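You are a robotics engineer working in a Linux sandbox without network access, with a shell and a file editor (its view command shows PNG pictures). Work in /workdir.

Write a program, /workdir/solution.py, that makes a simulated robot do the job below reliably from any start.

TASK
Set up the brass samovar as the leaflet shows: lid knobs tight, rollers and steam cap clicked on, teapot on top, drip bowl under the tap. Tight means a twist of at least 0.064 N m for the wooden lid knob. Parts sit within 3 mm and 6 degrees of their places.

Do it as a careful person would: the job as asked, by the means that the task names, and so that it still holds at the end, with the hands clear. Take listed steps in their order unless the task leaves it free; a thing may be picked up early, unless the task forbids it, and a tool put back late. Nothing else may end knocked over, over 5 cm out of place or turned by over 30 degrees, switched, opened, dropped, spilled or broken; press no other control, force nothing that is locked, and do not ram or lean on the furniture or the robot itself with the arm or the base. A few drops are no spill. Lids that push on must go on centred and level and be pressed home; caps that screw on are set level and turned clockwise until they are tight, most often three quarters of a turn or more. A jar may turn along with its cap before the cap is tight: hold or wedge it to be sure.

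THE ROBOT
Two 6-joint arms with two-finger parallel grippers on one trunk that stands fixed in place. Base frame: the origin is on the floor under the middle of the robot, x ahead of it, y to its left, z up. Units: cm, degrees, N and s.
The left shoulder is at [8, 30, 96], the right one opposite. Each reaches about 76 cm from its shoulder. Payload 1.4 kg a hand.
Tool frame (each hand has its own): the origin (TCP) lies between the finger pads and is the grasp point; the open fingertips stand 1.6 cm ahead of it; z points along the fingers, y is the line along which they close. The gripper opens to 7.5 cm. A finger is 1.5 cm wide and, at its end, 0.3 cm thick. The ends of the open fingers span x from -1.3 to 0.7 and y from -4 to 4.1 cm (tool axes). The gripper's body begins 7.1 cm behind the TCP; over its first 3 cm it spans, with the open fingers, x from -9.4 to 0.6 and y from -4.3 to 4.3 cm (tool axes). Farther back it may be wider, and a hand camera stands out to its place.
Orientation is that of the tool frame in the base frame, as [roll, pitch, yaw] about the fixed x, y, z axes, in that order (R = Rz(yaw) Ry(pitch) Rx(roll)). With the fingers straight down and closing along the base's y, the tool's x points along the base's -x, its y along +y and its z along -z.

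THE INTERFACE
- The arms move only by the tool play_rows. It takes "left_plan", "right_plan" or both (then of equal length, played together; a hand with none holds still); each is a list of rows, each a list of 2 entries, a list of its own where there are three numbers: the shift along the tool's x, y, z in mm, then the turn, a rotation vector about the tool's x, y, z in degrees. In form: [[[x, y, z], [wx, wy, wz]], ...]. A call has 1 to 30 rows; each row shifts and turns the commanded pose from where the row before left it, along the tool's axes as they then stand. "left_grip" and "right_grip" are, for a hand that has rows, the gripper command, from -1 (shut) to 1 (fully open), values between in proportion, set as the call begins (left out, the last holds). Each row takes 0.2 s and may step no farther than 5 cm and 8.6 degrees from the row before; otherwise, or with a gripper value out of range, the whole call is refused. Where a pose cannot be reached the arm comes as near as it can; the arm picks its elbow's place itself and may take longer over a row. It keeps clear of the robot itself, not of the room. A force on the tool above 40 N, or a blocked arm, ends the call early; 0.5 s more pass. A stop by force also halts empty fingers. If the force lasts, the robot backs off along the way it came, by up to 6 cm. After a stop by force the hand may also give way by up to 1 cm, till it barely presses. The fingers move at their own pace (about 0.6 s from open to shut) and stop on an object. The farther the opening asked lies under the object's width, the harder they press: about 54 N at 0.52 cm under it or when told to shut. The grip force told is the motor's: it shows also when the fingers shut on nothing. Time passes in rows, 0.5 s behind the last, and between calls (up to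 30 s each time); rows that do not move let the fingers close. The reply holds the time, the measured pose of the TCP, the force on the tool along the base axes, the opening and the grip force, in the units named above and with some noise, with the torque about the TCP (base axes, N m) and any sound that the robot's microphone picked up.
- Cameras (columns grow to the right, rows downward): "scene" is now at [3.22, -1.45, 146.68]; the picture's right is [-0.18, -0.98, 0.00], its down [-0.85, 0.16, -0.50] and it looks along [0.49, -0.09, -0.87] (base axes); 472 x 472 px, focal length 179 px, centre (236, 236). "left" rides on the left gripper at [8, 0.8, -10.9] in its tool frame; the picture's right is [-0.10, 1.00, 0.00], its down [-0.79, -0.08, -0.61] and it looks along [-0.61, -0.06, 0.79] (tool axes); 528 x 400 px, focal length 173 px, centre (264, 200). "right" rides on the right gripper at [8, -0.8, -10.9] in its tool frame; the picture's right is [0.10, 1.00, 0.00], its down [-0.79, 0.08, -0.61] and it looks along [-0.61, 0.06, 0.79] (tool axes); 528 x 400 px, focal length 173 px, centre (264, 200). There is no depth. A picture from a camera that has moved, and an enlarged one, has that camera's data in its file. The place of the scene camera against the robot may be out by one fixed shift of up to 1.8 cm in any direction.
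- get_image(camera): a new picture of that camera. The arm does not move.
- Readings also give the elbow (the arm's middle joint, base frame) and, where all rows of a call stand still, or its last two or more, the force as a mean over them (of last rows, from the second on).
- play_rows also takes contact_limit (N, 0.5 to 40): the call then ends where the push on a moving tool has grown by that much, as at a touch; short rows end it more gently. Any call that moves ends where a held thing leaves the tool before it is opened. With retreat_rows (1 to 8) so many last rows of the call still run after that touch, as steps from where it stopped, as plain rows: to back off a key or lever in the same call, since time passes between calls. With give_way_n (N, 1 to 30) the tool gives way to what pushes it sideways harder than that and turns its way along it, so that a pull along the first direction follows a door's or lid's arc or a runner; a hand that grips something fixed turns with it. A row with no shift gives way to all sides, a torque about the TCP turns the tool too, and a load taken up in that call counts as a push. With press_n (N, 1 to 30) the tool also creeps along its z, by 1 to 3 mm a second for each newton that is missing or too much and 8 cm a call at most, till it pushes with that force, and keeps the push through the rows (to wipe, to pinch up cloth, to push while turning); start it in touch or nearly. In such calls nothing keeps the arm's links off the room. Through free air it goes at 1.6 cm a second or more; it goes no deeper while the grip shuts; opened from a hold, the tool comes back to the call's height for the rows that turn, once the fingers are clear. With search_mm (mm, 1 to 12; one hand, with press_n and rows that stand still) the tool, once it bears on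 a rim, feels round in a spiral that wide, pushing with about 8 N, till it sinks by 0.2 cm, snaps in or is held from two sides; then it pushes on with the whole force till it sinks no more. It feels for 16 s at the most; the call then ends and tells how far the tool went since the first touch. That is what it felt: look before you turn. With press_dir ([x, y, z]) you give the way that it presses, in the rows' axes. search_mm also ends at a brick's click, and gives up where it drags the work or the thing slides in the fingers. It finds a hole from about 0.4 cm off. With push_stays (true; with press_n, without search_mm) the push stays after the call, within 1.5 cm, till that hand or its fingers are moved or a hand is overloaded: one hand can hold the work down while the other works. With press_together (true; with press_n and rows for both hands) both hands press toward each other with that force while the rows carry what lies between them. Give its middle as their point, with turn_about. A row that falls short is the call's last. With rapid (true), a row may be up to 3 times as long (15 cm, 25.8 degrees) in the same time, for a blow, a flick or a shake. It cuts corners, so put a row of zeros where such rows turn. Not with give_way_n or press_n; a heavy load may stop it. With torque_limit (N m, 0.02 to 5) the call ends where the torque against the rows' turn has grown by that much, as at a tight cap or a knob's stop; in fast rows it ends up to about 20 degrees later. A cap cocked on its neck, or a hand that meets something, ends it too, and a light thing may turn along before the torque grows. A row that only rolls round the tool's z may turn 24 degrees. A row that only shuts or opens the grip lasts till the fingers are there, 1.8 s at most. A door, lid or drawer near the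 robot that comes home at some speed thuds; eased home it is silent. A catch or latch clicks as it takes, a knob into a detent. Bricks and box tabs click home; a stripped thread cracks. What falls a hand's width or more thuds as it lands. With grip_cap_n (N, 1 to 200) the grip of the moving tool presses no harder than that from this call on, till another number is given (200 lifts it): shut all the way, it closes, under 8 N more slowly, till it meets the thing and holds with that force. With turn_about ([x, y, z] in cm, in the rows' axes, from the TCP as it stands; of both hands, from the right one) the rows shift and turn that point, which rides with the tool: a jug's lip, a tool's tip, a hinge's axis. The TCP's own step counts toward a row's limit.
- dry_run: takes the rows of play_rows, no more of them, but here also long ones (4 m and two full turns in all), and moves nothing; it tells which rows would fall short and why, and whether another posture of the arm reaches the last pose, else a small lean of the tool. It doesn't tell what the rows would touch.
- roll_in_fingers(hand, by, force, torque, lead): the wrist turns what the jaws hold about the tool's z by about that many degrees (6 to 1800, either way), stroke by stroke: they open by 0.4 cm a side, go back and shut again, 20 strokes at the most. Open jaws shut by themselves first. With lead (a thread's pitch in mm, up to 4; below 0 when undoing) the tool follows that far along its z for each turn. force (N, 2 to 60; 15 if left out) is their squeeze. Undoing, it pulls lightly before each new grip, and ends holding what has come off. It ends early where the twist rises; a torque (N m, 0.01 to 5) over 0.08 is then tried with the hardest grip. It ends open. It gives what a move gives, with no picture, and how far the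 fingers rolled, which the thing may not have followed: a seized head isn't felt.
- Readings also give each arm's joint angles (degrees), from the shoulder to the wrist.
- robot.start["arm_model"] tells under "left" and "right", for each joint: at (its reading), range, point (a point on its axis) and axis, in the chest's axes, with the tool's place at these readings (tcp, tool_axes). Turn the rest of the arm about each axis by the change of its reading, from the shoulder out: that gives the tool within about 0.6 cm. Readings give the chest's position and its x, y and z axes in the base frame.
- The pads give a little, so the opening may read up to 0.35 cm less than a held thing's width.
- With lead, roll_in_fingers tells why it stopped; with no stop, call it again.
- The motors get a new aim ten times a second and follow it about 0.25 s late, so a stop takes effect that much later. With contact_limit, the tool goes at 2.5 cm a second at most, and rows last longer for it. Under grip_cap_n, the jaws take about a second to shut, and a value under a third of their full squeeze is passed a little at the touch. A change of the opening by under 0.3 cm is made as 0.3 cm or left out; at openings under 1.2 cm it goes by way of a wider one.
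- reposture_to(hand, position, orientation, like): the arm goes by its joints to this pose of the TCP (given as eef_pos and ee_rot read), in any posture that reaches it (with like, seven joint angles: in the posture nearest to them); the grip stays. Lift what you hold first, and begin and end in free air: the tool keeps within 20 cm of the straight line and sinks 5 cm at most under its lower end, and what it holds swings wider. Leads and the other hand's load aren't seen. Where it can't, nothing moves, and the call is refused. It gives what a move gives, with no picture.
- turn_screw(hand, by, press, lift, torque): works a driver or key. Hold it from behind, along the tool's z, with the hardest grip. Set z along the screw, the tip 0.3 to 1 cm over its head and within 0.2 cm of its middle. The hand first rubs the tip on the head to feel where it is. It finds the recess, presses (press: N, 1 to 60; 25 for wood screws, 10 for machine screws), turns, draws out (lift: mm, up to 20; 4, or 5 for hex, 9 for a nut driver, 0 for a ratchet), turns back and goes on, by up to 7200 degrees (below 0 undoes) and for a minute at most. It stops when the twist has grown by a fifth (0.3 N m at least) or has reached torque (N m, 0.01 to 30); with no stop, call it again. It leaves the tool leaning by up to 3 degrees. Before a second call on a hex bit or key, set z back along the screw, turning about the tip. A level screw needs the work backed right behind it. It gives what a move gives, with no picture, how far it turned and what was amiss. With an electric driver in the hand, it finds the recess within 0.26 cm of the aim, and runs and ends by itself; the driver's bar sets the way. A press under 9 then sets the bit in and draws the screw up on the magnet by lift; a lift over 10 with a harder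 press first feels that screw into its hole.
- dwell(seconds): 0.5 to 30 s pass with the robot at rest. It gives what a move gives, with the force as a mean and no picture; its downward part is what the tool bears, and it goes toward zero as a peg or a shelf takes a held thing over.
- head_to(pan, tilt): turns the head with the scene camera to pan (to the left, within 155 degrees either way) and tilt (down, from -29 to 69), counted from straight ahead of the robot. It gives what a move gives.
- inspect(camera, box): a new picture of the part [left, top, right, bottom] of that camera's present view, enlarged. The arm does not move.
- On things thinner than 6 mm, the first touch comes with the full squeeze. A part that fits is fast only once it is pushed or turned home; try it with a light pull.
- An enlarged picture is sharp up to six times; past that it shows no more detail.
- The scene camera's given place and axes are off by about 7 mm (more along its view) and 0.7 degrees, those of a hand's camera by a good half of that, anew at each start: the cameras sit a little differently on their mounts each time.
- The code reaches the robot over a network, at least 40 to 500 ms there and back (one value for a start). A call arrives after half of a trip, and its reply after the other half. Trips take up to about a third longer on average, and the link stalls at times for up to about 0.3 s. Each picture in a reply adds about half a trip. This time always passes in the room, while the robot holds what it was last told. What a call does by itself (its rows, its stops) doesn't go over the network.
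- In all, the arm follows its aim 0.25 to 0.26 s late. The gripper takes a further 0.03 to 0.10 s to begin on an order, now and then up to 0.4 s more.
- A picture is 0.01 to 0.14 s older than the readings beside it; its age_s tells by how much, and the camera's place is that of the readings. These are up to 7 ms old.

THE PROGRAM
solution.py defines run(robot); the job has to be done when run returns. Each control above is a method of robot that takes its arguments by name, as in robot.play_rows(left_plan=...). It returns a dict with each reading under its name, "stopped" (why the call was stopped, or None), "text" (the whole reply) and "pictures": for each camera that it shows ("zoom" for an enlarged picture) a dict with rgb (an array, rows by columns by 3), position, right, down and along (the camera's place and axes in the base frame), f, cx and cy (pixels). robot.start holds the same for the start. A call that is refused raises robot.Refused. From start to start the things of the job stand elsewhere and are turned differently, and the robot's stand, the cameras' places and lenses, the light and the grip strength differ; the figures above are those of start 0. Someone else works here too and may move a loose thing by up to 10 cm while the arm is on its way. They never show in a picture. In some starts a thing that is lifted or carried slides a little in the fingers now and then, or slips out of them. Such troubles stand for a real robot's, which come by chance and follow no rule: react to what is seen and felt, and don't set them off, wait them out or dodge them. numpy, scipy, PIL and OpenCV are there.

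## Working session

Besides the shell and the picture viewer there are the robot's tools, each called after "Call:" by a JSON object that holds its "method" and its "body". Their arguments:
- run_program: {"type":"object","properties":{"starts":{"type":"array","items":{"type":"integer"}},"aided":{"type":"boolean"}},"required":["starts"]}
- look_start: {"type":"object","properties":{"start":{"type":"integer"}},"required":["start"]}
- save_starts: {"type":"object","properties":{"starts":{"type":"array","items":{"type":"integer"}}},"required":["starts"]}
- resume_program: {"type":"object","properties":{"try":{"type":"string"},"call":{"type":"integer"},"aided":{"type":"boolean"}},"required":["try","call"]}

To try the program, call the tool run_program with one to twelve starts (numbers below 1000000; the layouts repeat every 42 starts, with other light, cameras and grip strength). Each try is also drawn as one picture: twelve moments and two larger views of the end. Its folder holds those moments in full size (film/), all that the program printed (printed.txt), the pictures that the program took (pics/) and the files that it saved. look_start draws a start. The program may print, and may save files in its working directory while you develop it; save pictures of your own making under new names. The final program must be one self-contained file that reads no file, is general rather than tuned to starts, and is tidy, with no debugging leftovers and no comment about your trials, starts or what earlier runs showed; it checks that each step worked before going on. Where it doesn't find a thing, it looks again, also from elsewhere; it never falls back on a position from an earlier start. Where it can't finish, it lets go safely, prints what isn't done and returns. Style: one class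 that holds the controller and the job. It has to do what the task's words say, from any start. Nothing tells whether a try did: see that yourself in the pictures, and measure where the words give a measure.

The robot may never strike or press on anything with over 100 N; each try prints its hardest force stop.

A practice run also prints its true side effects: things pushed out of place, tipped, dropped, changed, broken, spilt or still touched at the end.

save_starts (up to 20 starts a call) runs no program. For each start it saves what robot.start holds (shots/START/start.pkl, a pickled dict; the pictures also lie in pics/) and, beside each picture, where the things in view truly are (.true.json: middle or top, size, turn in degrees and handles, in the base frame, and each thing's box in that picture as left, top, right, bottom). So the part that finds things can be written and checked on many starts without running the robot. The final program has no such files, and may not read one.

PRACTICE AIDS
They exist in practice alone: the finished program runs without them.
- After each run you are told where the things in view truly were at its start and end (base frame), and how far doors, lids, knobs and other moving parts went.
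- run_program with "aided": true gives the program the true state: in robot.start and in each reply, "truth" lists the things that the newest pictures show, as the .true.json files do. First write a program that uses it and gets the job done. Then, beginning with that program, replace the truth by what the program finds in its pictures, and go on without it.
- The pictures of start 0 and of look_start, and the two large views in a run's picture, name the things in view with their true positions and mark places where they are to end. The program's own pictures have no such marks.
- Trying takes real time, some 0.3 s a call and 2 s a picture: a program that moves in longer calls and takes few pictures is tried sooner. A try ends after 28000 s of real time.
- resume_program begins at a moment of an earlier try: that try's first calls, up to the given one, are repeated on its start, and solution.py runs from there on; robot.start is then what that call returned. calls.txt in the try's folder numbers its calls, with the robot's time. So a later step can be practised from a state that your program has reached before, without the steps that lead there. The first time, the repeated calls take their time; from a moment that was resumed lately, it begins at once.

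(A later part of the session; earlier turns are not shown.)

```bash
cd /workdir && cat src/k_job.py
```

```text
    # ------------------------------------------------------------ handling parts

    def hover(self, arm, tool, opening, height=LIFT):
        """Takes an empty hand over a pose, with the other out of the way."""
        self.park(self.other(arm))
        self.travel(arm, shifted(tool, height * Z), opening)
        self.register(arm)

    def sight(self, arm, part):
        """Fits a loose part and the hand near it to a new picture."""
        picture = self.picture(arm, part.middle, part.shape.reach + 1.5)
        view, start = picture.cut(part.middle, 2 * part.shape.reach + 3, [part]), part.T
        search([view], part, self.resting_doubt(part, 0.2, 3), (0.15, 0.08), 800)
        if view.score(part) < 0.3:
            self.recognise([picture], part)
            start = part.T
        self.observe([picture], {part: self.resting_doubt(part, 0.15, 4)}, (0.12, 0.08, 0.05), {part: start})
        if view.score(part) < 0.22:
            self.refute(part)
        return picture

    def pick(self, arm, part, hold, tool):
        """Takes a loose part and lifts it, unless it lies otherwise than was thought; tells whether it did."""
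        kind = part.kind
        grip, planned = kind.grips[hold], tool @ inv(kind.tools[hold])
        part.setbacks[self.arms.index(arm), hold] += 0.4
        self.hover(arm, tool, grip.opening)
        for height in (2, 0.1):
            self.sight(arm, part)
            part.T = kind.nearest(part.T, planned)
            if norm(apply(part.T, grip.middle) - apply(planned, grip.middle)) > 1 or norm(rotvec(part.T @ inv(planned))) > 15:
                part.examined = False
                self.back_off(arm, 2 * Z)
                return False
            self.follow(arm, [arm.reach(shifted(part.T @ kind.tools[hold], height * Z))], 0.8)
        self.settle(arm, part.T @ kind.tools[hold], within=0.18)
        self.grip(arm, 0)
        part.examined = False
        if abs(arm.width - grip.width) > 0.5 or arm.width < 0.05:
            self.grip(arm, grip.opening)
            raise Failed(f'the fingers missed the {kind.name}')
        part.attach(arm.hand)
        part.T[1, 3] -= apply(part.T, grip.middle)[1]
        arm.held, arm.grasp, arm.chances = part, grip, 2
        self.withdraw(arm)
        self.check_hold(arm)
        return True

    def lose(self, arm):
        """Takes note that the held part has slipped out."""
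        arm.held.attach(None)
        self.parts.remove(arm.held)
        arm.held = None

    def hold_doubt(self, arm, scale=1.0):
        """How far a held part's pose may be off: it slides on the pads and swings between them."""
        A = inv(adjoint(arm.held.T)) @ adjoint(pose(Z * arm.grasp.depth))
        return A @ np.diag((scale * np.array([0.2, 0.06, 0.2, 3, 5, 3])) ** 2) @ A.T

    def check_hold(self, arm):
        """Sees how the part lies in the fingers."""
        part = arm.held
        if arm.width < 0.05:
            self.lose(arm)
            raise Failed(f'the {part.kind.name} has slipped out')
        view = self.picture(arm, part.middle, part.shape.reach + 1.5).cut(part.middle, 2 * part.shape.reach + 3, [part])
        seek([view], part, self.hold_doubt(arm), -0.03)
        seek([view], part, self.hold_doubt(arm, 2.5))
        return view

    def carry(self, arm, choose):
        """Takes the held part to the start of a way to a place, both chosen anew if it slides; returns the two."""
        part = arm.held
        for _ in range(3):
            (place, way), before = choose(), part.T
            self.travel(arm, shifted(place, way[0]) @ inv(part.T))
            self.register(arm)
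            self.check_hold(arm)
            if norm(rotvec(part.kind.nearest(part.T, before) @ inv(before))) < 6:
                break
        return place, way

    def release(self, arm):
        """Lets go of the held part and backs off."""
        arm.held.attach(None)
        arm.held = None
        self.bear(arm)
        self.grip(arm, arm.grasp.opening)
        self.withdraw(arm)

    def put_down(self, arm, stop=None):
        """Stands the held part on the table, at the stop if one is given."""
        part, way = arm.held, [LIFT * Z]
        stop, _ = self.carry(arm, lambda: (self.easy_stop(arm), way) if stop is None else self.best_twin(arm, [(stop, way, 0)]))
        tip = apply(part.T, part.shape.middle)
        self.settle(arm, shifted(stop, 0.6 * Z) @ inv(part.T), tip)
        self.lower(arm, shifted(stop, -0.15 * Z) @ inv(part.T), tip)
        self.release(arm)

    def fetch(self, part, seat=None):
        """Brings a loose part into a hand, one that can set it on the seat if that is given, and returns that arm."""
        self.uncover(part)
        for _ in range(6):
            if not part.examined:
                self.examine(part)
            cost, arm, hold, tool, stop = self.plan(part, seat)
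            if not np.isfinite(cost):
                self.make_room(part)
            elif self.pick(arm, part, hold, tool):
                if stop is None:
                    return arm
                self.put_down(arm, stop)
        raise Failed(f'no grip gets hold of the {part.kind.name}')

    def make_room(self, part):
        """Moves a part from where no way leads on; if no grip reaches it, the nearest part that may be in the way."""
        tree = cKDTree(apply(part.T, part.shape.surface))
        gaps = {other: tree.query(apply(other.T, other.shape.surface))[0].min() for other in self.parts if not other.parent}
        for other in sorted(gaps, key=gaps.get):
            if gaps[other] < 10 and np.isfinite(self.plan(other)[0]):
                return self.put_down(self.fetch(other))
        part.examined = False
        raise Failed(f'no grip reaches the {part.kind.name}')

    def covers(self, part):
        return [other for other in self.parts if other.parent is part and not other.seat.fixing]

    def uncover(self, part):
        """Takes off what stands loosely on a part, and puts it down."""
        for cover in self.covers(part):
            cover.unset()
            self.put_down(self.fetch(cover))

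    # ------------------------------------------------------------ setting parts

    def watch(self, arm, seat):
        """Measures the held part against its seat, from its own hand and from the other."""
        part, carrier = arm.held, self.carrier(seat)
        pictures = self.views((part.middle + apply(self.goal(seat), part.shape.middle)) / 2, part.shape.reach + 2.5, 2)
        free = {part: self.hold_doubt(arm, 0.7)}
        if carrier is not self.samovar:
            free[carrier] = [0.05, 0.05, 0.03, 0.3, 0.3, 1]
        self.observe(pictures, free)
        if seek(pictures, part, self.hold_doubt(arm, 2.5)):
            self.observe(pictures, free)
        return pictures

    def present(self, arm, seat):
        """Brings the held part along a way to its seat, with the other hand looking on if there is room."""
        part, other = arm.held, self.other(arm)
        place, way = self.carry(arm, lambda: self.best_twin(arm, self.goals(seat)))
        arm.twin = inv(self.goal(seat)) @ place
        probes = apply(part.world, part.shape.surface[::20])
        probes = np.vstack([probes, probes - way[0] + seat.rims[-1] / 2 * Z])
        tool = self.viewpoint(other, probes, (8, 42), (20, 32), part.middle - arm.camera.world[:3, 3],
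                              arm.reach(place @ inv(part.T)))
        if tool is not None:
            self.travel(other, tool, pace=4)
            self.register(other)
        self.watch(arm, seat)
        if len(way) > 1:
            self.follow(arm, [arm.reach(shifted(self.seat_tool(arm, seat, 0)[0], way[-1]))], 1)

    def seat_tool(self, arm, seat, height):
        """The tool's pose that holds the part so high over its seat, and the part's lead in the tool's axes."""
        part = arm.held
        tool = shifted(self.goal(seat) @ arm.twin, height * Z) @ inv(part.T)
        if norm(rotvec(tool @ inv(arm.hand.T))) > 14:
            raise Failed(f'the {seat.name} has slid in the fingers')
        return tool, apply(part.T, part.kind.lead)

    def seat_offset(self, part, seat):
        """How far the part's lead is from its place."""
        return apply(part.world, part.kind.lead) - apply(self.goal(seat), part.kind.lead)

    def misfit(self, part, seat):
        """How far a part is off its seat: sideways and upward in cm, and its tilt in degrees."""
        goal = self.goal(seat)
        tilt, shift = angle_between(part.world[:3, 2], goal[:3, 2]), part.middle - apply(goal, part.shape.middle)
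        return np.array([norm(shift[:2]), abs(shift[2]), min(tilt, 180 - tilt) if part.kind.reversible else tilt])

    def misturn(self, part):
        """By how many degrees a part is turned from its place."""
        period = part.kind.period
        return wrap(heading((inv(self.goal(part.seat)) @ part.world)[:3, 0]), period) if period else 0

    def snapped(self):
        return 'snap' in self.heard or 'click' in self.heard

    def enter(self, arm, seat, rim, stray):
        """Aims the held part, off by the stray, and lowers it past a rim; tells whether it went in."""
        part = arm.held
        leeway = (10, 2, 0.4) if part.kind.reversible else (1.2, 1.2, 1.2 if part.kind.period else 10)
        self.settle(arm, *self.seat_tool(arm, seat, rim + HOVER), 0.35)
        for _ in range(3):
            self.watch(arm, seat)
            astray = norm(self.seat_offset(part, seat) - (rim + HOVER) * Z) > 0.7 or self.misfit(part, seat)[2] > 3
            if astray:
                self.settle(arm, *self.seat_tool(arm, seat, rim + HOVER), 0.35)
            tool, tip = self.seat_tool(arm, seat, rim)
            if not self.aim(arm, shifted(tool, stray), tip, leeway) and not astray:
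                break
        height = max(rim - 1, seat.proud - 0.1, 0)
        self.lower(arm, *self.seat_tool(arm, seat, height))
        offset = self.seat_offset(part, seat)
        return self.snapped() or offset[2] < max(height, seat.proud) + 0.25 and norm(offset[:2]) < 0.5

    def bed(self, arm, seat):
        """Eases a part that has gone in all the way down; tells whether it is seen to be in place."""
        for push in (2, 4, 6):
            if push == 2 and seat.fixing or self.seat_offset(arm.held, seat)[2] > seat.proud + 0.15:
                self.follow(arm, [arm.reach(self.seat_tool(arm, seat, 0)[0])], 0.7, push=-push * Z, lead=0.5, free=False)
        if arm.push.any():
            self.bear(arm, -0.5 * Z)
        self.watch(arm, seat)
        offset = self.seat_offset(arm.held, seat)
        return self.snapped() or norm(offset[:2]) < seat.limits[0] - 0.06 and offset[2] < seat.proud + 0.3

    def insert(self, arm, seat):
        """Brings the held part down to its seat; where it lands on a rim or askew, it is lifted and aimed again."""
        self.heard = ''
        for rim in seat.rims:
            misses = 0
            for _ in range(8):
                if not self.enter(arm, seat, rim, 0.03 * misses * turn(Z * 137 * misses)[0] * seat.guided):
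                    misses += 1
                elif rim != seat.rims[-1] or self.bed(arm, seat):
                    break
            else:
                raise Failed(f'the {seat.name} does not go in')

    def holds_fast(self, arm):
        """Tries the held part with a light pull."""
        height = arm.hand.T[2, 3]
        self.follow(arm, [arm.q - np.eye(6)[1] * 0.9], 0.5, lead=1.3, free=False)
        rise = arm.hand.T[2, 3] - height
        self.follow(arm, [arm.q + np.eye(6)[1] * 1.1 * rise], 0.5, free=False)
        return rise < 0.4

    def click(self, arm, seat):
        """Presses the held part ever harder until it catches."""
        way, strength = self.pressing(arm, arm.q)
        try:
            for push in np.arange(4, min(strength, 32) + 0.1, 2):
                if not self.snapped():
                    self.bear(arm, push * way)
        except Failed:
            if not arm.held:
                raise
        self.bear(arm)
        if not self.snapped() and not self.holds_fast(arm):
            raise Failed(f'the {seat.name} does not click')

    def set_part(self, seat):
        """Sets a part on its seat. One that slips out right over it is looked for there first."""
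        arm = next((arm for arm in self.arms if arm.held), None)
        if not arm:
            loose = self.loose(seat.kind)
            loose = [part for part in loose if self.aloft(part)] or loose
            arm = self.fetch(min(loose, key=lambda part: self.plan(part, seat)[0]) if loose[1:] else loose[0], seat)
        part = arm.held
        try:
            self.present(arm, seat)
            self.insert(arm, seat)
            if seat.fixing == 'click':
                self.click(arm, seat)
        except Failed:
            if not arm.held and norm(self.seat_offset(part, seat)[:2]) < 1.5:
                part.T = shifted(self.goal(seat), seat.proud * Z)
                self.parts.append(part)
            raise
        try:
            self.release(arm)
        finally:
            part.set(seat, self.carrier(seat))

    # ------------------------------------------------------------ checking parts

    def sits(self, part, slack):
        """Looks at a part that has been let go on its seat, and tells whether it sits right, its turn aside."""
        self.track_samovar()
        pictures = self.views(part.middle, part.shape.reach + 2.5)
        self.ground(part, pictures[0])
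        free = {part: doubt_about(part, [0.15] * 3, [2, 2, 4]) if self.aloft(part) else self.resting_doubt(part, 0.15, 4)}
        self.observe(pictures, free)
        if seek(pictures, part, doubt_about(part, [0.3] * 3, [4, 4, 15])):
            self.observe(pictures, free)
        seen = any(support > 0.25 and count > 15 for support, count in (picture.support(part) for picture in pictures))
        return seen and (self.misfit(part, part.seat) < slack * part.seat.limits).all()

    def confirm(self, part):
        """Makes sure that a part sits right, by a second look if need be, and turns it to its place."""
        seat, probes = part.seat, apply(part.world, part.shape.surface[::20])
        screens = [thing for thing in [self.samovar, *self.parts] if thing is not part]
        if all(hidden_by(screens, arm.camera.world[:3, 3], probes).mean() > 0.7 for arm in self.watchers(part.middle)):
            self.look_at(probes, (30, 60), (19, 25))
        for _ in range(6):
            slack = 1.2 if self.covers(part) else 1
            if not self.sits(part, slack) or abs(self.misturn(part)) > slack * MISTURN and part.kind is not LID:
                self.look_at(probes, (30, 60), (19, 25))
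                if not self.sits(part, slack):
                    part.unset()
                    raise Failed(f'the {seat.name} does not sit right')
            if abs(self.misturn(part)) < slack * MISTURN:
                part.checked = True
                return
            self.uncover(part)
            self.turn_home(part)
        raise Failed(f'the {seat.name} does not turn to its place')

    def turn_home(self, part):
        """Turns a part toward its place where it stands."""
        kind, angle = part.kind, np.clip(-self.misturn(part), -30, 30)
        moves = np.array([turned(np.eye(4), Z * share * angle, part.world[:3, 3]) for share in np.linspace(0, 1, 9)])
        grip, self.scene = kind.grips[0], self.obstacles(part)
        costs, tools = self.hold_costs(kind, part.world, [LIFT * Z], [each is grip for each in kind.grips])
        tree = self.obstacles(*(other for other in self.parts if other.carried_by(part)))
        costs += [self.reach_costs(arm, moves[-1] @ poses, np.full(len(poses), grip.opening), [], tree)
                  for arm, poses in zip(self.arms, tools)]
        if not np.isfinite(costs.min()):
            raise Failed(f'there is no room to turn the {kind.name}')
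        side, hold = np.unravel_index(costs.argmin(), costs.shape)
        arm, tool = self.arms[side], tools[side, hold]
        self.hover(arm, tool, grip.opening)
        self.settle(arm, shifted(tool, 2 * Z), within=0.5)
        self.follow(arm, [arm.reach(tool)], 0.8)
        self.settle(arm, tool, within=0.18)
        self.grip(arm, 0, 12)
        start = shifted(tool, Z * (arm.hand.T[2, 3] - tool[2, 3]))
        self.sweep_arc(arm, moves @ start)
        beyond = np.clip(angle - rotvec(arm.hand.T @ inv(start))[2], -3, 3)
        if abs(beyond) > 1.2:
            self.sweep_arc(arm, [arm.hand.T, turned(moves[-1] @ start, Z * beyond / 2, part.world[:3, 3])])
        part.move(moves[-1])
        self.bear(arm)
        self.grip(arm, grip.opening)
        self.back_off(arm, LIFT * Z)

    # ------------------------------------------------------------ screwing

    def lid_turn(self, lid):
        """Measures by how many degrees the lid has turned from its place."""
        self.track_samovar()
        pictures = self.views(lid.middle + Z, 8)
        for extent in (45, 12):
            snap(pictures, lid, grid_moves(lid.world, (0, 0, 0, 0, 0, extent), np.ones(6)), 0.15)
            self.observe(pictures, {lid: [0.03, 0.03, 0.02, 0.2, 0.2, 2]}, (0.15, 0.07))
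        return self.misturn(lid)

    def twirl(self, arm, knob, tools, firm):
        """Turns a knob by one stroke, and returns how far it has dragged the hand.

        It runs down in a light grip, which slips before the samovar would rock; then the grip is firm.
        """
        tip, step, last, drag = Z * TURNING.depth, 0, len(tools) - 1, 0.0
        self.settle(arm, tools[0], tip, 0.4)
        self.grip(arm, 0, np.clip(14 + (knob.turned - THREAD) / 80, 14, 20) if firm else 2)
        start, onward = apply(arm.hand.T, tip), unit(np.cross(knob.middle - knob.parent.middle, Z))
        tools = shifted(tools, Z * (start - apply(tools[0], tip))[2])
        while step < last and drag < TIGHT_DRAG + 0.35:
            if abs(arm.width - TURNING.width) > 0.4:
                knob.checked = False
                raise Failed(f'the fingers lost the {knob.seat.name}')
            onto = min(step + (last if not firm else 3 if drag < 0.4 else 1), last)
            self.sweep_arc(arm, tools[step:onto + 1], push=-0.5 * Z)
            step, drag = onto, firm * (apply(arm.hand.T, tip) - start) @ onward
        knob.turned += 5 * step
        knob.T = shifted(knob.seat.T, Z * knob.seat.proud * max(1 - knob.turned / THREAD, 0))
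        if drag > 0.3:
            knob.parent.move(turned(np.eye(4), -Z * np.degrees(drag / 4.6), knob.parent.middle))
            self.bear(arm)
        self.grip(arm, TURNING.opening, 8)
        return step, drag

    def tighten(self, knob):
        """Screws a knob down, stroke by stroke, until it is tight or the lid has to be turned back.

        The joints' friction hides so small a twist as is asked. But a tight knob takes the loose lid along,
        and with it the hand against the arm's springiness; TIGHT_DRAG of that takes well over that twist.
        """
        lid, seat, tight = knob.parent, knob.seat, False
        before = self.lid_turn(lid)
        arm, stroke = self.stroke(knob)
        step = len(stroke) // 2

        def tools():
            return shifted(stroke, self.goal(seat)[:3, 3])

        self.hover(arm, tools()[step], TURNING.opening, 2.5)
        self.settle(arm, shifted(tools()[step], 2 * Z), Z * TURNING.depth, 0.6)
        self.follow(arm, [arm.reach(tools()[step])], 0.8)
        for count in range(1600 // (5 * len(stroke))):
            firm = knob.turned > THREAD - 80
            self.sweep_arc(arm, tools()[step::-1])
            step, drag = self.twirl(arm, knob, tools(), firm)
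            if knob.turned > THREAD - 80 or count % 3 == 2:
                after = self.lid_turn(lid)
                tight, before = drag > TIGHT_DRAG and before - after > 7, after
                if tight or abs(after) > 18:
                    break
        self.back_off(arm, 2.5 * Z - 2 * arm.hand.T[:3, 2])
        lid.checked = False
        self.confirm(knob)
        sunk = self.seat_offset(knob, seat)[2] < 0.17
        knob.fast, knob.stalled = tight and (sunk or knob.stalled), tight or knob.stalled
        if knob.turned > 2 * THREAD and not sunk and not knob.stalled:
            knob.unset()
            raise Failed(f'the thread of the {seat.name} does not catch')

    # ------------------------------------------------------------ the job

    def begin(self):
        """Parks the arms, finds what is on the table and learns the errors of arms and cameras."""
        for arm in self.arms:
            arm.camera.T = inv(arm.links(self.first_readings[arm])[6]) @ camera_pose(self.robot.start['pictures'][arm.name])
            self.resync(arm)
            self.follow(arm, [arm.PARKED], 4, 7.5)
        self.take(self.robot.head_to(pan=RANDOM.uniform(-4, 4), tilt=RANDOM.uniform(54, 58)))
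        self.head.parent.T = camera_pose(self.robot.get_image(camera='scene')['pictures']['scene'])
        picture = self.mosaic()
        self.find_fixtures(picture)
        for arm in self.arms:
            self.calibrate(arm)
            self.park(arm)
        self.find_parts(picture)

    def seated(self, seat):
        return next((part for part in self.parts if part.seat is seat), None)

    def open_seats(self):
        """The seats, in the leaflet's order, whose parts are yet to be set, checked or tightened."""
        return [seat for seat in SEATS if not ((part := self.seated(seat)) and part.checked and part.fast)]

    def do_step(self, seat):
        """Sets, checks and tightens a part; the parts that this may shake are to be checked again."""
        if not self.seated(seat):
            self.set_part(seat)
            for part in self.parts:
                part.checked &= part.kind not in seat.shakes
        part = self.seated(seat)
        if not part.checked:
            self.confirm(part)
        if not part.fast:
            self.tighten(part)

    def clear_hand(self, arm, keep=None):
        """Frees a hand from whatever it is at. What it holds is put down, unless it is of the kind to keep."""
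        self.resync(arm)
        if arm.held and arm.width < 0.05:
            self.lose(arm)
        if not arm.held and arm.width < 6:
            self.grip(arm, arm.width + 1)
        if self.path_clearance(arm, arm.q[None], self.obstacles())[0] < 1 or self.under_tap(arm):
            self.withdraw(arm, LIFT * Z if arm.held else 2.5 * Z - 1.5 * arm.hand.T[:3, 2])
        if arm.held:
            arm.chances -= 1
            if arm.held.kind is not keep or arm.chances < 0:
                self.put_down(arm)
        if not arm.held:
            self.park(arm)

    def recover(self, seat):
        """Clears the hands after a step has failed, and looks where things are now."""
        for arm in sorted(self.arms, key=lambda arm: bool(arm.held)):
            self.clear_hand(arm, seat.kind)
        self.track_samovar()
        if len(self.parts) < len(KINDS) and not any(arm.held for arm in self.arms):
            self.find_parts(self.mosaic())

    def run(self):
        """Does the job in the leaflet's order, tries again where a step fails, and tells what isn't done."""
        tries, troubled, troubles = Counter(), False, (Failed, self.robot.Refused, ValueError, LookupError, cv2.error)
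        while self.open_seats() and tries[seat := self.open_seats()[0]] < TRIES:
            tries[seat] += 1
            try:
                if not self.parts:
                    self.begin()
                elif troubled:
                    self.recover(seat)
                troubled = False
                self.do_step(seat)
            except troubles as trouble:
                troubled = True
                self.report(trouble)
        for arm in sorted(self.arms, key=lambda arm: bool(arm.held)) if self.parts else ():
            try:
                self.clear_hand(arm)
            except troubles as trouble:
                self.report(trouble)
        left = ', '.join(seat.name for seat in self.open_seats())
        print(f'Not done: {left}.' if left else 'The samovar is set up.')

    def report(self, trouble):
        print(f'Trouble: {trouble}.')


def run(robot):
    SamovarJob(robot).run()
```

```bash
cd /workdir && cat src/h_move.py src/j_look.py
```

```text
    # ------------------------------------------------------------ moving

    def take(self, reply):
        """Takes in the readings of a reply."""
        self.reply = reply
        self.heard += str(reply.get('heard', ''))
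        for arm in self.arms:
            # The joints' readings are rounded; those of the tool refine them.
            q = np.delete(reply[f'{arm.name}_joint angles'], 2)
            T, weights = arm.links(q)[6], np.array([2, 2, 2, 0.8, 0.8, 0.8])
            R = Rotation.from_euler('xyz', reply[f'{arm.name}_ee_rot'], degrees=True).as_matrix()
            error = weights * np.r_[reply[f'{arm.name}_eef_pos'] - T[:3, 3], rotvec(R @ T[:3, :3].T)]
            J = arm.jacobian(q) * weights[:, None]
            arm.moved_to(q + np.linalg.solve(J.T @ J + np.eye(6), J.T @ error))
            arm.opened_to(reply[f'{arm.name}_grip_width'])

    def resync(self, arm):
        """Commands the arm to stay where it is, so that its command is known again."""
        arm.push, arm.bias = np.zeros(3), np.zeros(6)
        arm.command = np.clip(arm.readings, arm.LOW + 0.5, arm.HIGH - 0.5)
        T = arm.links(arm.command)[6]
        self.take(self.robot.reposture_to(
            hand=arm.name, position=T[:3, 3].tolist(), like=np.insert(arm.command, 2, 0).tolist(),
            orientation=Rotation.from_matrix(T[:3, :3]).as_euler('xyz', degrees=True).tolist()))

    def play(self, arm, commands, opening=None, **options):
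        """Sends the joint commands as rows of the tool."""
        commands, rows = np.clip(commands, arm.LOW + 0.5, arm.HIGH - 0.5), []
        for a, b in zip([arm.command, *commands], commands):
            step = twist(inv(arm.links(a)[6]) @ arm.links(b)[6])
            tools = arm.links(np.linspace(a, b, 2 + int(max(norm(step[:3]) / 4.5, norm(step[3:]) / 7.8))))[6]
            rows += [[(10 * T[:3, 3]).tolist(), rotvec(T).tolist()] for T in inv(tools[:-1]) @ tools[1:]]
        if opening is not None:
            options[f'{arm.name}_grip'] = opening / 3.75 - 1
        for k in range(0, len(rows), 30):
            self.take(self.robot.play_rows(**{f'{arm.name}_plan': rows[k:k + 30]}, **options))
            stop, short = self.reply['stopped'], 'out of reach' in self.reply['text']
            if stop and arm.held and 'left the tool' in stop:
                self.lose(arm)
            if stop or short:
                break
        arm.command = commands[-1]
        lags = abs(arm.command - arm.readings).max() > (2.5 if short else 6 + norm(arm.push))
        if stop or short or lags:
            self.resync(arm)
        if stop or lags:
            raise Failed(f'the {arm.name} arm ' + (f'was stopped: {stop}' if stop else 'did not get there'))

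    def drive(self, arm, path, opening=None, push=0 * Z, lead=1.0, **options):
        """Runs along a path of readings, one to a row, leading each joint that moves by its friction.

        The command also bears a push (a vector in N), which grows or fades over the first rows.
        """
        ways = np.sign(np.diff(path, axis=0).round(4))
        pushes = arm.push + np.outer(np.minimum(np.arange(len(path)) / min(3, len(ways)), 1), push - arm.push)
        commands = [q + arm.bias + arm.torques(q, force) / arm.STIFFNESS + way * lead * arm.friction(q)
                    for q, force, way in zip(path, pushes, np.vstack([ways[:1], ways]))]
        arm.push = push
        self.play(arm, commands + commands[-1:], opening, **options)
        return ways[-1]

    def follow(self, arm, corners, pace=3.0, opening=None, push=0 * Z, lead=1.0, free=True):
        """Moves through the corners, easing in and out. In free air, what the joints lag goes into their bias."""
        if np.isnan(corners).any():
            raise Failed(f'out of the {arm.name} arm\'s reach')
        path = [arm.readings]
        for corner in corners:
            a = path[-1]
            b = a + (arm.as_readings(corner) - a) * (abs(corner - arm.true_angles(a)) > 0.03)
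            step = twist(inv(arm.links(a)[6]) @ arm.links(b)[6])
            size = max(norm(step[:3]) / pace, max(norm(step[3:]), abs(b - a).max()) / (2.2 * pace))
            share = np.linspace(0, 1, 4 + int(1.4 * size))[1:, None]
            path += list(a + (b - a) * share ** 2 * (3 - 2 * share))
        way = self.drive(arm, np.array(path), opening, push, lead)
        if free and not push.any():
            lag = abs(way) * np.clip(b - arm.readings - way * (1 - lead) * arm.friction(b), -3, 3)
            scatter = np.clip(lag, -0.6, 0.6)
            arm.bias = np.clip(arm.bias + lag - scatter + 0.2 * scatter * (abs(arm.readings - path[0]) > 0.7), -2.5, 2.5)

    def sweep_arc(self, arm, tools, push=0 * Z):
        """Takes the tool through closely spaced poses, one to a row."""
        corners = arm.reach(np.array(tools))
        if np.isnan(corners).any():
            raise Failed(f'out of the {arm.name} arm\'s reach')
        self.drive(arm, np.array([arm.as_readings(q) for q in corners]), push=push)

    def bear(self, arm, push=0 * Z):
        """Stays in place and pushes with this force."""
        self.follow(arm, [arm.q], 1.5, push=push, free=False)

    def back_off(self, arm, *shifts):
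        """Moves the hand away by the shifts, or by as much of them as is in reach."""
        for share in (1, 0.7, 0.4):
            for pull in (0, 0.5, 1):
                inward = pull * unit((arm.shoulder - arm.hand.T[:3, 3]) * [1, 1, 0])
                corners = np.array([arm.reach(shifted(arm.hand.T, share * shift + inward)) for shift in shifts])
                if arm.room(corners).min() > 1:
                    return self.follow(arm, corners, 1.5)
        raise Failed(f'the {arm.name} hand cannot back off')

    def under_tap(self, arm):
        offset = apply(arm.hand.T, Z) - self.goal(SEATS[-1])[:3, 3]
        return norm(offset[:2]) < 7 and offset[2] < 5.5

    def withdraw(self, arm, shift=LIFT * Z):
        """Backs the hand off by the shift; from under the tap it leaves sideways, by the way with the most room."""
        if not self.under_tap(arm):
            return self.back_off(arm, shift)
        tree, rise = self.obstacles(), max(TABLE_HEIGHT + 4.4 - apply(arm.hand.T, Z)[2], 0) * Z

        def room(shifts):
            path = arm.reach(untwist(np.c_[shifts, 0 * shifts]) @ arm.hand.T)
            gaps = self.path_clearance(arm, path, tree) if arm.room(path).min() > 1 else -9
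            return np.min(gaps) + np.mean(gaps)

        self.back_off(arm, rise, max(self.ways(SEATS[-1]) * [1, 1, 0] + rise, key=room)[0])

    def travel(self, arm, tool, opening=None, pace=3.0):
        """Takes the tool to a pose by a clear way."""
        goal = arm.reach(tool)
        if arm.room(goal) < 0.5:
            raise Failed(f'out of the {arm.name} arm\'s reach')
        if self.apart(arm, goal[None]).min() < 1:
            self.park(self.other(arm))
        self.follow(arm, self.route(arm, goal), pace, opening)

    def park(self, arm):
        """Takes the arm to its side, out of the way and out of the head's view."""
        if abs(arm.q - arm.PARKED).max() > 5:
            self.follow(arm, self.route(arm, arm.PARKED), 4)
            self.resync(arm)

    def grip(self, arm, opening, force=200):
        """Moves the fingers, with the arm at ease lest their jolt set a joint slipping."""
        self.drive(arm, np.tile(arm.readings, (2 if opening else 6, 1)), opening, grip_cap_n=force)

    def correction(self, arm, tool, tip, leeway):
        """The turns of the wrist's joints that, with the shoulder's, bring the tip (tool axes) to its place.

        leeway tells how many degrees the tool may be off about the base's axes.
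        """
        q, weights, joints = arm.q.copy(), 1 / np.r_[0.02, 0.02, 0.02, leeway], [1, 3, 4, 5]
        for _ in range(3):
            T, J = arm.place(q), arm.jacobian(q)
            J[:3] += np.radians(np.cross(J[3:].T, T[:3, :3] @ tip)).T
            error = np.r_[apply(tool, tip) - apply(T, tip), rotvec(tool @ inv(T))]
            q[joints] += np.linalg.lstsq(J[:, joints] * weights[:, None], error * weights, rcond=None)[0]
        return (q - arm.q) * (np.arange(6) > 2)

    def settle(self, arm, tool, tip=Z, within=0.25):
        """Brings the tip (tool axes) near to its place by all joints."""
        for _ in range(3):
            if norm(apply(tool, tip) - apply(arm.hand.T, tip)) > within or norm(rotvec(tool @ inv(arm.hand.T))) > 1.3:
                self.follow(arm, [arm.reach(tool)], 1, lead=0.9)

    def aim(self, arm, tool, tip, leeway=(1.2, 1.2, 1.2), slack=1.0):
        """Trims the wrist so that the shoulder alone will lower the tip to its place; tells if it had to.

        All joints stick and slip. The fewer of them move, the straighter the last millimetres are.
        Each joint is led a little harder until it has slipped.
        """
        leads, last = np.full(6, 0.8), np.zeros(6)
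        for k in range(7):
            error = self.correction(arm, tool, tip, leeway)
            error *= abs(error) > arm.SLIP * (0.55 + 0.06 * k) * slack
            if not error.any():
                return k > 0
            leads = np.where(error * last > 0, leads + 0.3, np.where(error * last < 0, 0.6, leads))
            last, before = error, arm.readings
            self.follow(arm, [arm.q + error], 1, lead=leads, free=False)
            crept = (arm.readings - before) * (error == 0)
            arm.bias = np.clip(arm.bias - crept * (abs(crept) > 0.2), -2.5, 2.5)
        return True

    def lower(self, arm, tool, tip):
        """Lowers the tip to the height of its place by the shoulder alone, or till it bears lightly on something."""
        for lead in (1, 1.35, 1.7):
            drop = (apply(tool, tip) - apply(arm.hand.T, tip))[2]
            if drop < -0.12:
                self.follow(arm, [arm.q + np.eye(6)[1] * drop / arm.jacobian(arm.q)[2, 1]], 0.5, lead=lead, free=False)

    # ------------------------------------------------------------ looking with the hands

    def picture(self, arm, focus=None, radius=0.0):
        """A new picture from a hand's camera, or the head's if there is no arm; enlarged if there is a focus."""
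        name, camera = (arm.name, arm.camera) if arm else ('scene', self.head)
        if focus is None:
            data = self.robot.get_image(camera=name)['pictures'][name]
        else:
            lens = Picture(self.robot.start['pictures'][name], camera)
            pixel, depth = lens.project(focus)
            half = np.clip(radius * lens.f / depth / lens.size[1], 1 / 12, 1 / 2) * lens.size
            pixel = np.clip(pixel, half, lens.size - half)
            data = self.enlarged(name, np.r_[pixel - half, pixel + half])
        screens = [self.leaflet] + [frame for each in self.arms for frame in (each.hand, *each.fingers)]
        screens += [limb for each in self.arms if each is not arm for limb in each.limbs]
        picture = Picture(data, camera, self.fixtures[:4] + self.parts, screens)
        picture.cast = self.casts.get(camera, picture.cast)
        return picture

    def watchers(self, focus):
        """The arms whose cameras are near a place and face it."""
        spots = [apply(inv(arm.camera.world), focus) for arm in self.arms]
        return [arm for arm, spot in zip(self.arms, spots)
                if norm(spot) < 40 and (abs(spot[:2]) < spot[2] * np.array([1.3, 1])).all()]

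    def views(self, focus, radius, count=3):
        """Enlarged pictures from the hands that face a place, and from the head if they are fewer than the count."""
        return [self.picture(arm, focus, radius) for arm in [*self.watchers(focus), None][:count]]

    def calibrate(self, arm):
        """Finds the hand's camera against its own fingers, and then the hand against the table."""
        pictures = []
        for opening, position, lean in ((3.0, (28, 28, 106), 8), (7.5, (30, 16, 102), 22)):
            R = turn(Z * -15 * arm.side) @ turn(Y * (180 - lean))
            self.travel(arm, pose(np.multiply(position, [1, arm.side, 1]), R), opening, 4)
            pictures.append(self.picture(arm, apply(arm.hand.T, -Z), 4.5))
            pictures[-1].things = [Frame(finger.T, finger.shape, arm.hand) for finger in arm.fingers]
            pictures[-1].screens = []
        given, doubt = arm.camera.T, [0.45, 0.45, 0.45, 0.4, 0.4, 0.4]
        search(pictures, arm.camera, doubt, (0.3, 0.15, 0.08), 1500)
        fit(pictures, {arm.camera: doubt}, (0.1, 0.06, 0.04), {arm.camera: given})
        if np.mean([picture.support(finger)[0] for picture in pictures for finger in picture.things]) < 0.45:
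            raise Failed(f'the {arm.name} camera does not show its fingers')
        self.casts[arm.camera] = self.colour_cast(self.register(arm, (1.2, 0.7, 0.4, 0.2)))

    def track_samovar(self):
        """Finds by the head how far the samovar has slid, which it does easily."""
        picture, start = self.picture(None, self.samovar.middle, 15), self.samovar.T
        picture.things, picture.screens = [self.samovar], picture.screens + self.parts
        if picture.support(self.samovar)[1] < 250:
            return
        for spread in (1, 4):
            doubt = spread * np.array([0.4, 0.4, 0, 0, 0, 1.5])
            search([picture], self.samovar, doubt, (0.3 * spread, 0.3, 0.15), 600 * spread)
            fit([picture], {self.samovar: 0.7 * doubt}, (0.15, 0.1, 0.06), {self.samovar: start})
            if picture.support(self.samovar)[0] > 0.35:
                return
            self.samovar.T = start
        raise Failed('the samovar is not where it was')

    def register(self, arm, slacks=(0.4, 0.2)):
        """Learns where the hand truly is from its whole picture, and returns that."""
        picture = self.picture(arm)
        picture.screens += self.parts + [self.table]
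        picture.things = self.fixtures[:3]
        doubt = arm.hand_doubt()
        search([picture], arm.hand, doubt, slacks, 1000 * len(slacks))
        picture.things = self.fixtures[:4]
        if len(slacks) > 2:
            snap([picture], self.table, grid_moves(self.table.T, (14, 0, 0, 0, 0, 0), (0.2, 1, 1, 1, 1, 1)), 0.3)
        fitted = fit([picture], {arm.hand: doubt, self.table: [0.2, 0.1, 0, 0, 0, 0.1]}, (0.3, 0.15, 0.08),
                     {arm.hand: arm.expected})
        arm.learn(fitted[arm.hand])
        return picture

    def viewpoint(self, arm, probes, rises, distances, avoid=None, posture=None):
        """A clear pose of the tool whose camera sees the probes, from higher and farther if need be; or None.

        It looks across the direction to avoid, and leaves the other arm room to get to the posture.
        """
        n, focus, tree = 2000, probes.mean(0), self.obstacles()
        for more in range(3):
            rise = RANDOM.uniform(rises[0], min(rises[1] + 15 * more, 85), n)
            far = RANDOM.uniform(distances[0], distances[1] + 4 * more, n)
            azimuth = heading(focus - arm.shoulder) + RANDOM.uniform(-100, 100, n)
            sight = joint(focus, 2, azimuth) @ joint((0, 0, 0), 1, rise) @ pose(R=np.c_[Y, Z, X])
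            cameras = sight @ joint((0, 0, 0), 2, RANDOM.uniform(-25, 25, n)) @ joint((0, 0, 0), 0, -RANDOM.uniform(16, 34, n))
            cameras[:, :3, 3] -= far[:, None] * sight[:, :3, 2]
            tools = cameras @ inv(arm.camera.T)
            q = arm.reach(tools)
            costs = far / 25 + norm(q - arm.q, axis=1) / 400
            if avoid is not None:
                costs += 2 * np.sin(np.radians(azimuth - heading(avoid) + 90)) ** 2
            good = np.flatnonzero(arm.room(q) > 6)
            good = good[np.argsort(costs[good])]
            if len(good):
                good = good[np.minimum(self.path_clearance(arm, q[good], tree), self.apart(arm, q[good], posture)) > 1.9][:50]
            if len(good) > 4:
                break
        if not len(good):
            return None
        other = self.other(arm)
        screens = [self.samovar, self.leaflet, other.hand, *other.fingers, *other.limbs]
        screens += [part for part in self.parts if part.seat or norm(part.middle - focus) > 1]
        for k in good:
            costs[k] += 3 * hidden_by(screens, cameras[k, :3, 3], probes).mean()
        return tools[good[costs[good].argmin()]]

    def observe(self, pictures, free, slacks=(0.2, 0.1, 0.05), priors=None):
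        """Fits the free things and the hands whose cameras took the pictures, and lets the arms learn from it."""
        arms = [arm for arm in self.arms if any(picture.camera is arm.camera for picture in pictures)]
        free = {**free, **{arm.hand: arm.hand_doubt() for arm in arms}}
        if any(picture.camera is self.head for picture in pictures):
            free[self.head] = [0.02, 0.02, 0.02, 0.05, 0.05, 0.02]
        fitted = fit(pictures, free, slacks, priors)
        for arm in arms:
            arm.learn(fitted[arm.hand])
        return fitted

    def recognise(self, pictures, part):
        """Tries every way in which the part may rest near its place, keeps the best, and returns its score."""
        kind, middle = part.kind, part.middle
        spots = middle + 0.2 * (np.stack(np.mgrid[:15, :15, :1], -1).reshape(-1, 3) - [7, 7, 0])
        spots[:, 2] = self.floor(spots)
        views = [picture.cut(middle, kind.shape.reach + 2, [part], 2) for picture in pictures]
        starts = [part.T]
        for tilt in () if self.aloft(part) else kind.rests:
            found = []
            for yaw in kind.yaws(tilt, 360 if kind is LID else 15):
                part.T = shifted(kind.resting(tilt, yaw), spots.mean(0))
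                found.append((snap(views, part, untwist(np.c_[spots - spots.mean(0), 0 * spots]), 0.12), part.T))
            starts += [T for _, T in sorted(found, key=first, reverse=True)[:3]]
        found = []
        for part.T in starts:
            found.append((self.refine(pictures, part), part.T))
        score, part.T = max(found, key=first)
        return score

    def refute(self, part):
        self.parts.remove(part)
        self.refuted.append(part)
        raise Failed(f'the {part.kind.name} is not where it seemed')

    def examine(self, part):
        """Takes a close look at a loose part from above."""
        arm = self.look_at(apply(part.T, part.shape.surface[::40]), (40, 60), (19, 25))
        pictures = [self.picture(each, part.middle, part.shape.reach + 2) for each in (arm, None)]
        if self.recognise(pictures, part) < 0.3:
            self.refute(part)
        part.examined = True
        return pictures

    def look_at(self, probes, rises, distances):
        """Takes a hand, the nearer if it can, to look at the probes, and returns its arm."""
        for arm in self.arms[::-1 if probes[:, 1].mean() < 0 else 1]:
            self.park(self.other(arm))
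            tool = self.viewpoint(arm, probes, rises, distances)
            if tool is not None:
                self.travel(arm, tool, pace=4)
                self.register(arm)
                return arm
        raise Failed('no hand finds a place to look from')

    def loose(self, kind):
        """The loose parts of a kind. If none is known, the hands look over the table for one."""
        x, y = self.samovar.T[:2, 3]
        for spot in ((x - 9, y - 28), (x - 9, y + 28), (x - 20, y), (x + 2, y - 15), (x + 2, y + 15), (30, -48), (30, 45), None):
            found = [part for part in self.parts if part.kind is kind and not part.seat]
            if found:
                return found
            if spot:
                self.find_parts(self.mosaic(self.look_at(np.array([[*spot, TABLE_HEIGHT + 2]]), (45, 75), (24, 30))))
        self.refuted = []
        raise Failed(f'no {kind.name} is in sight')
```

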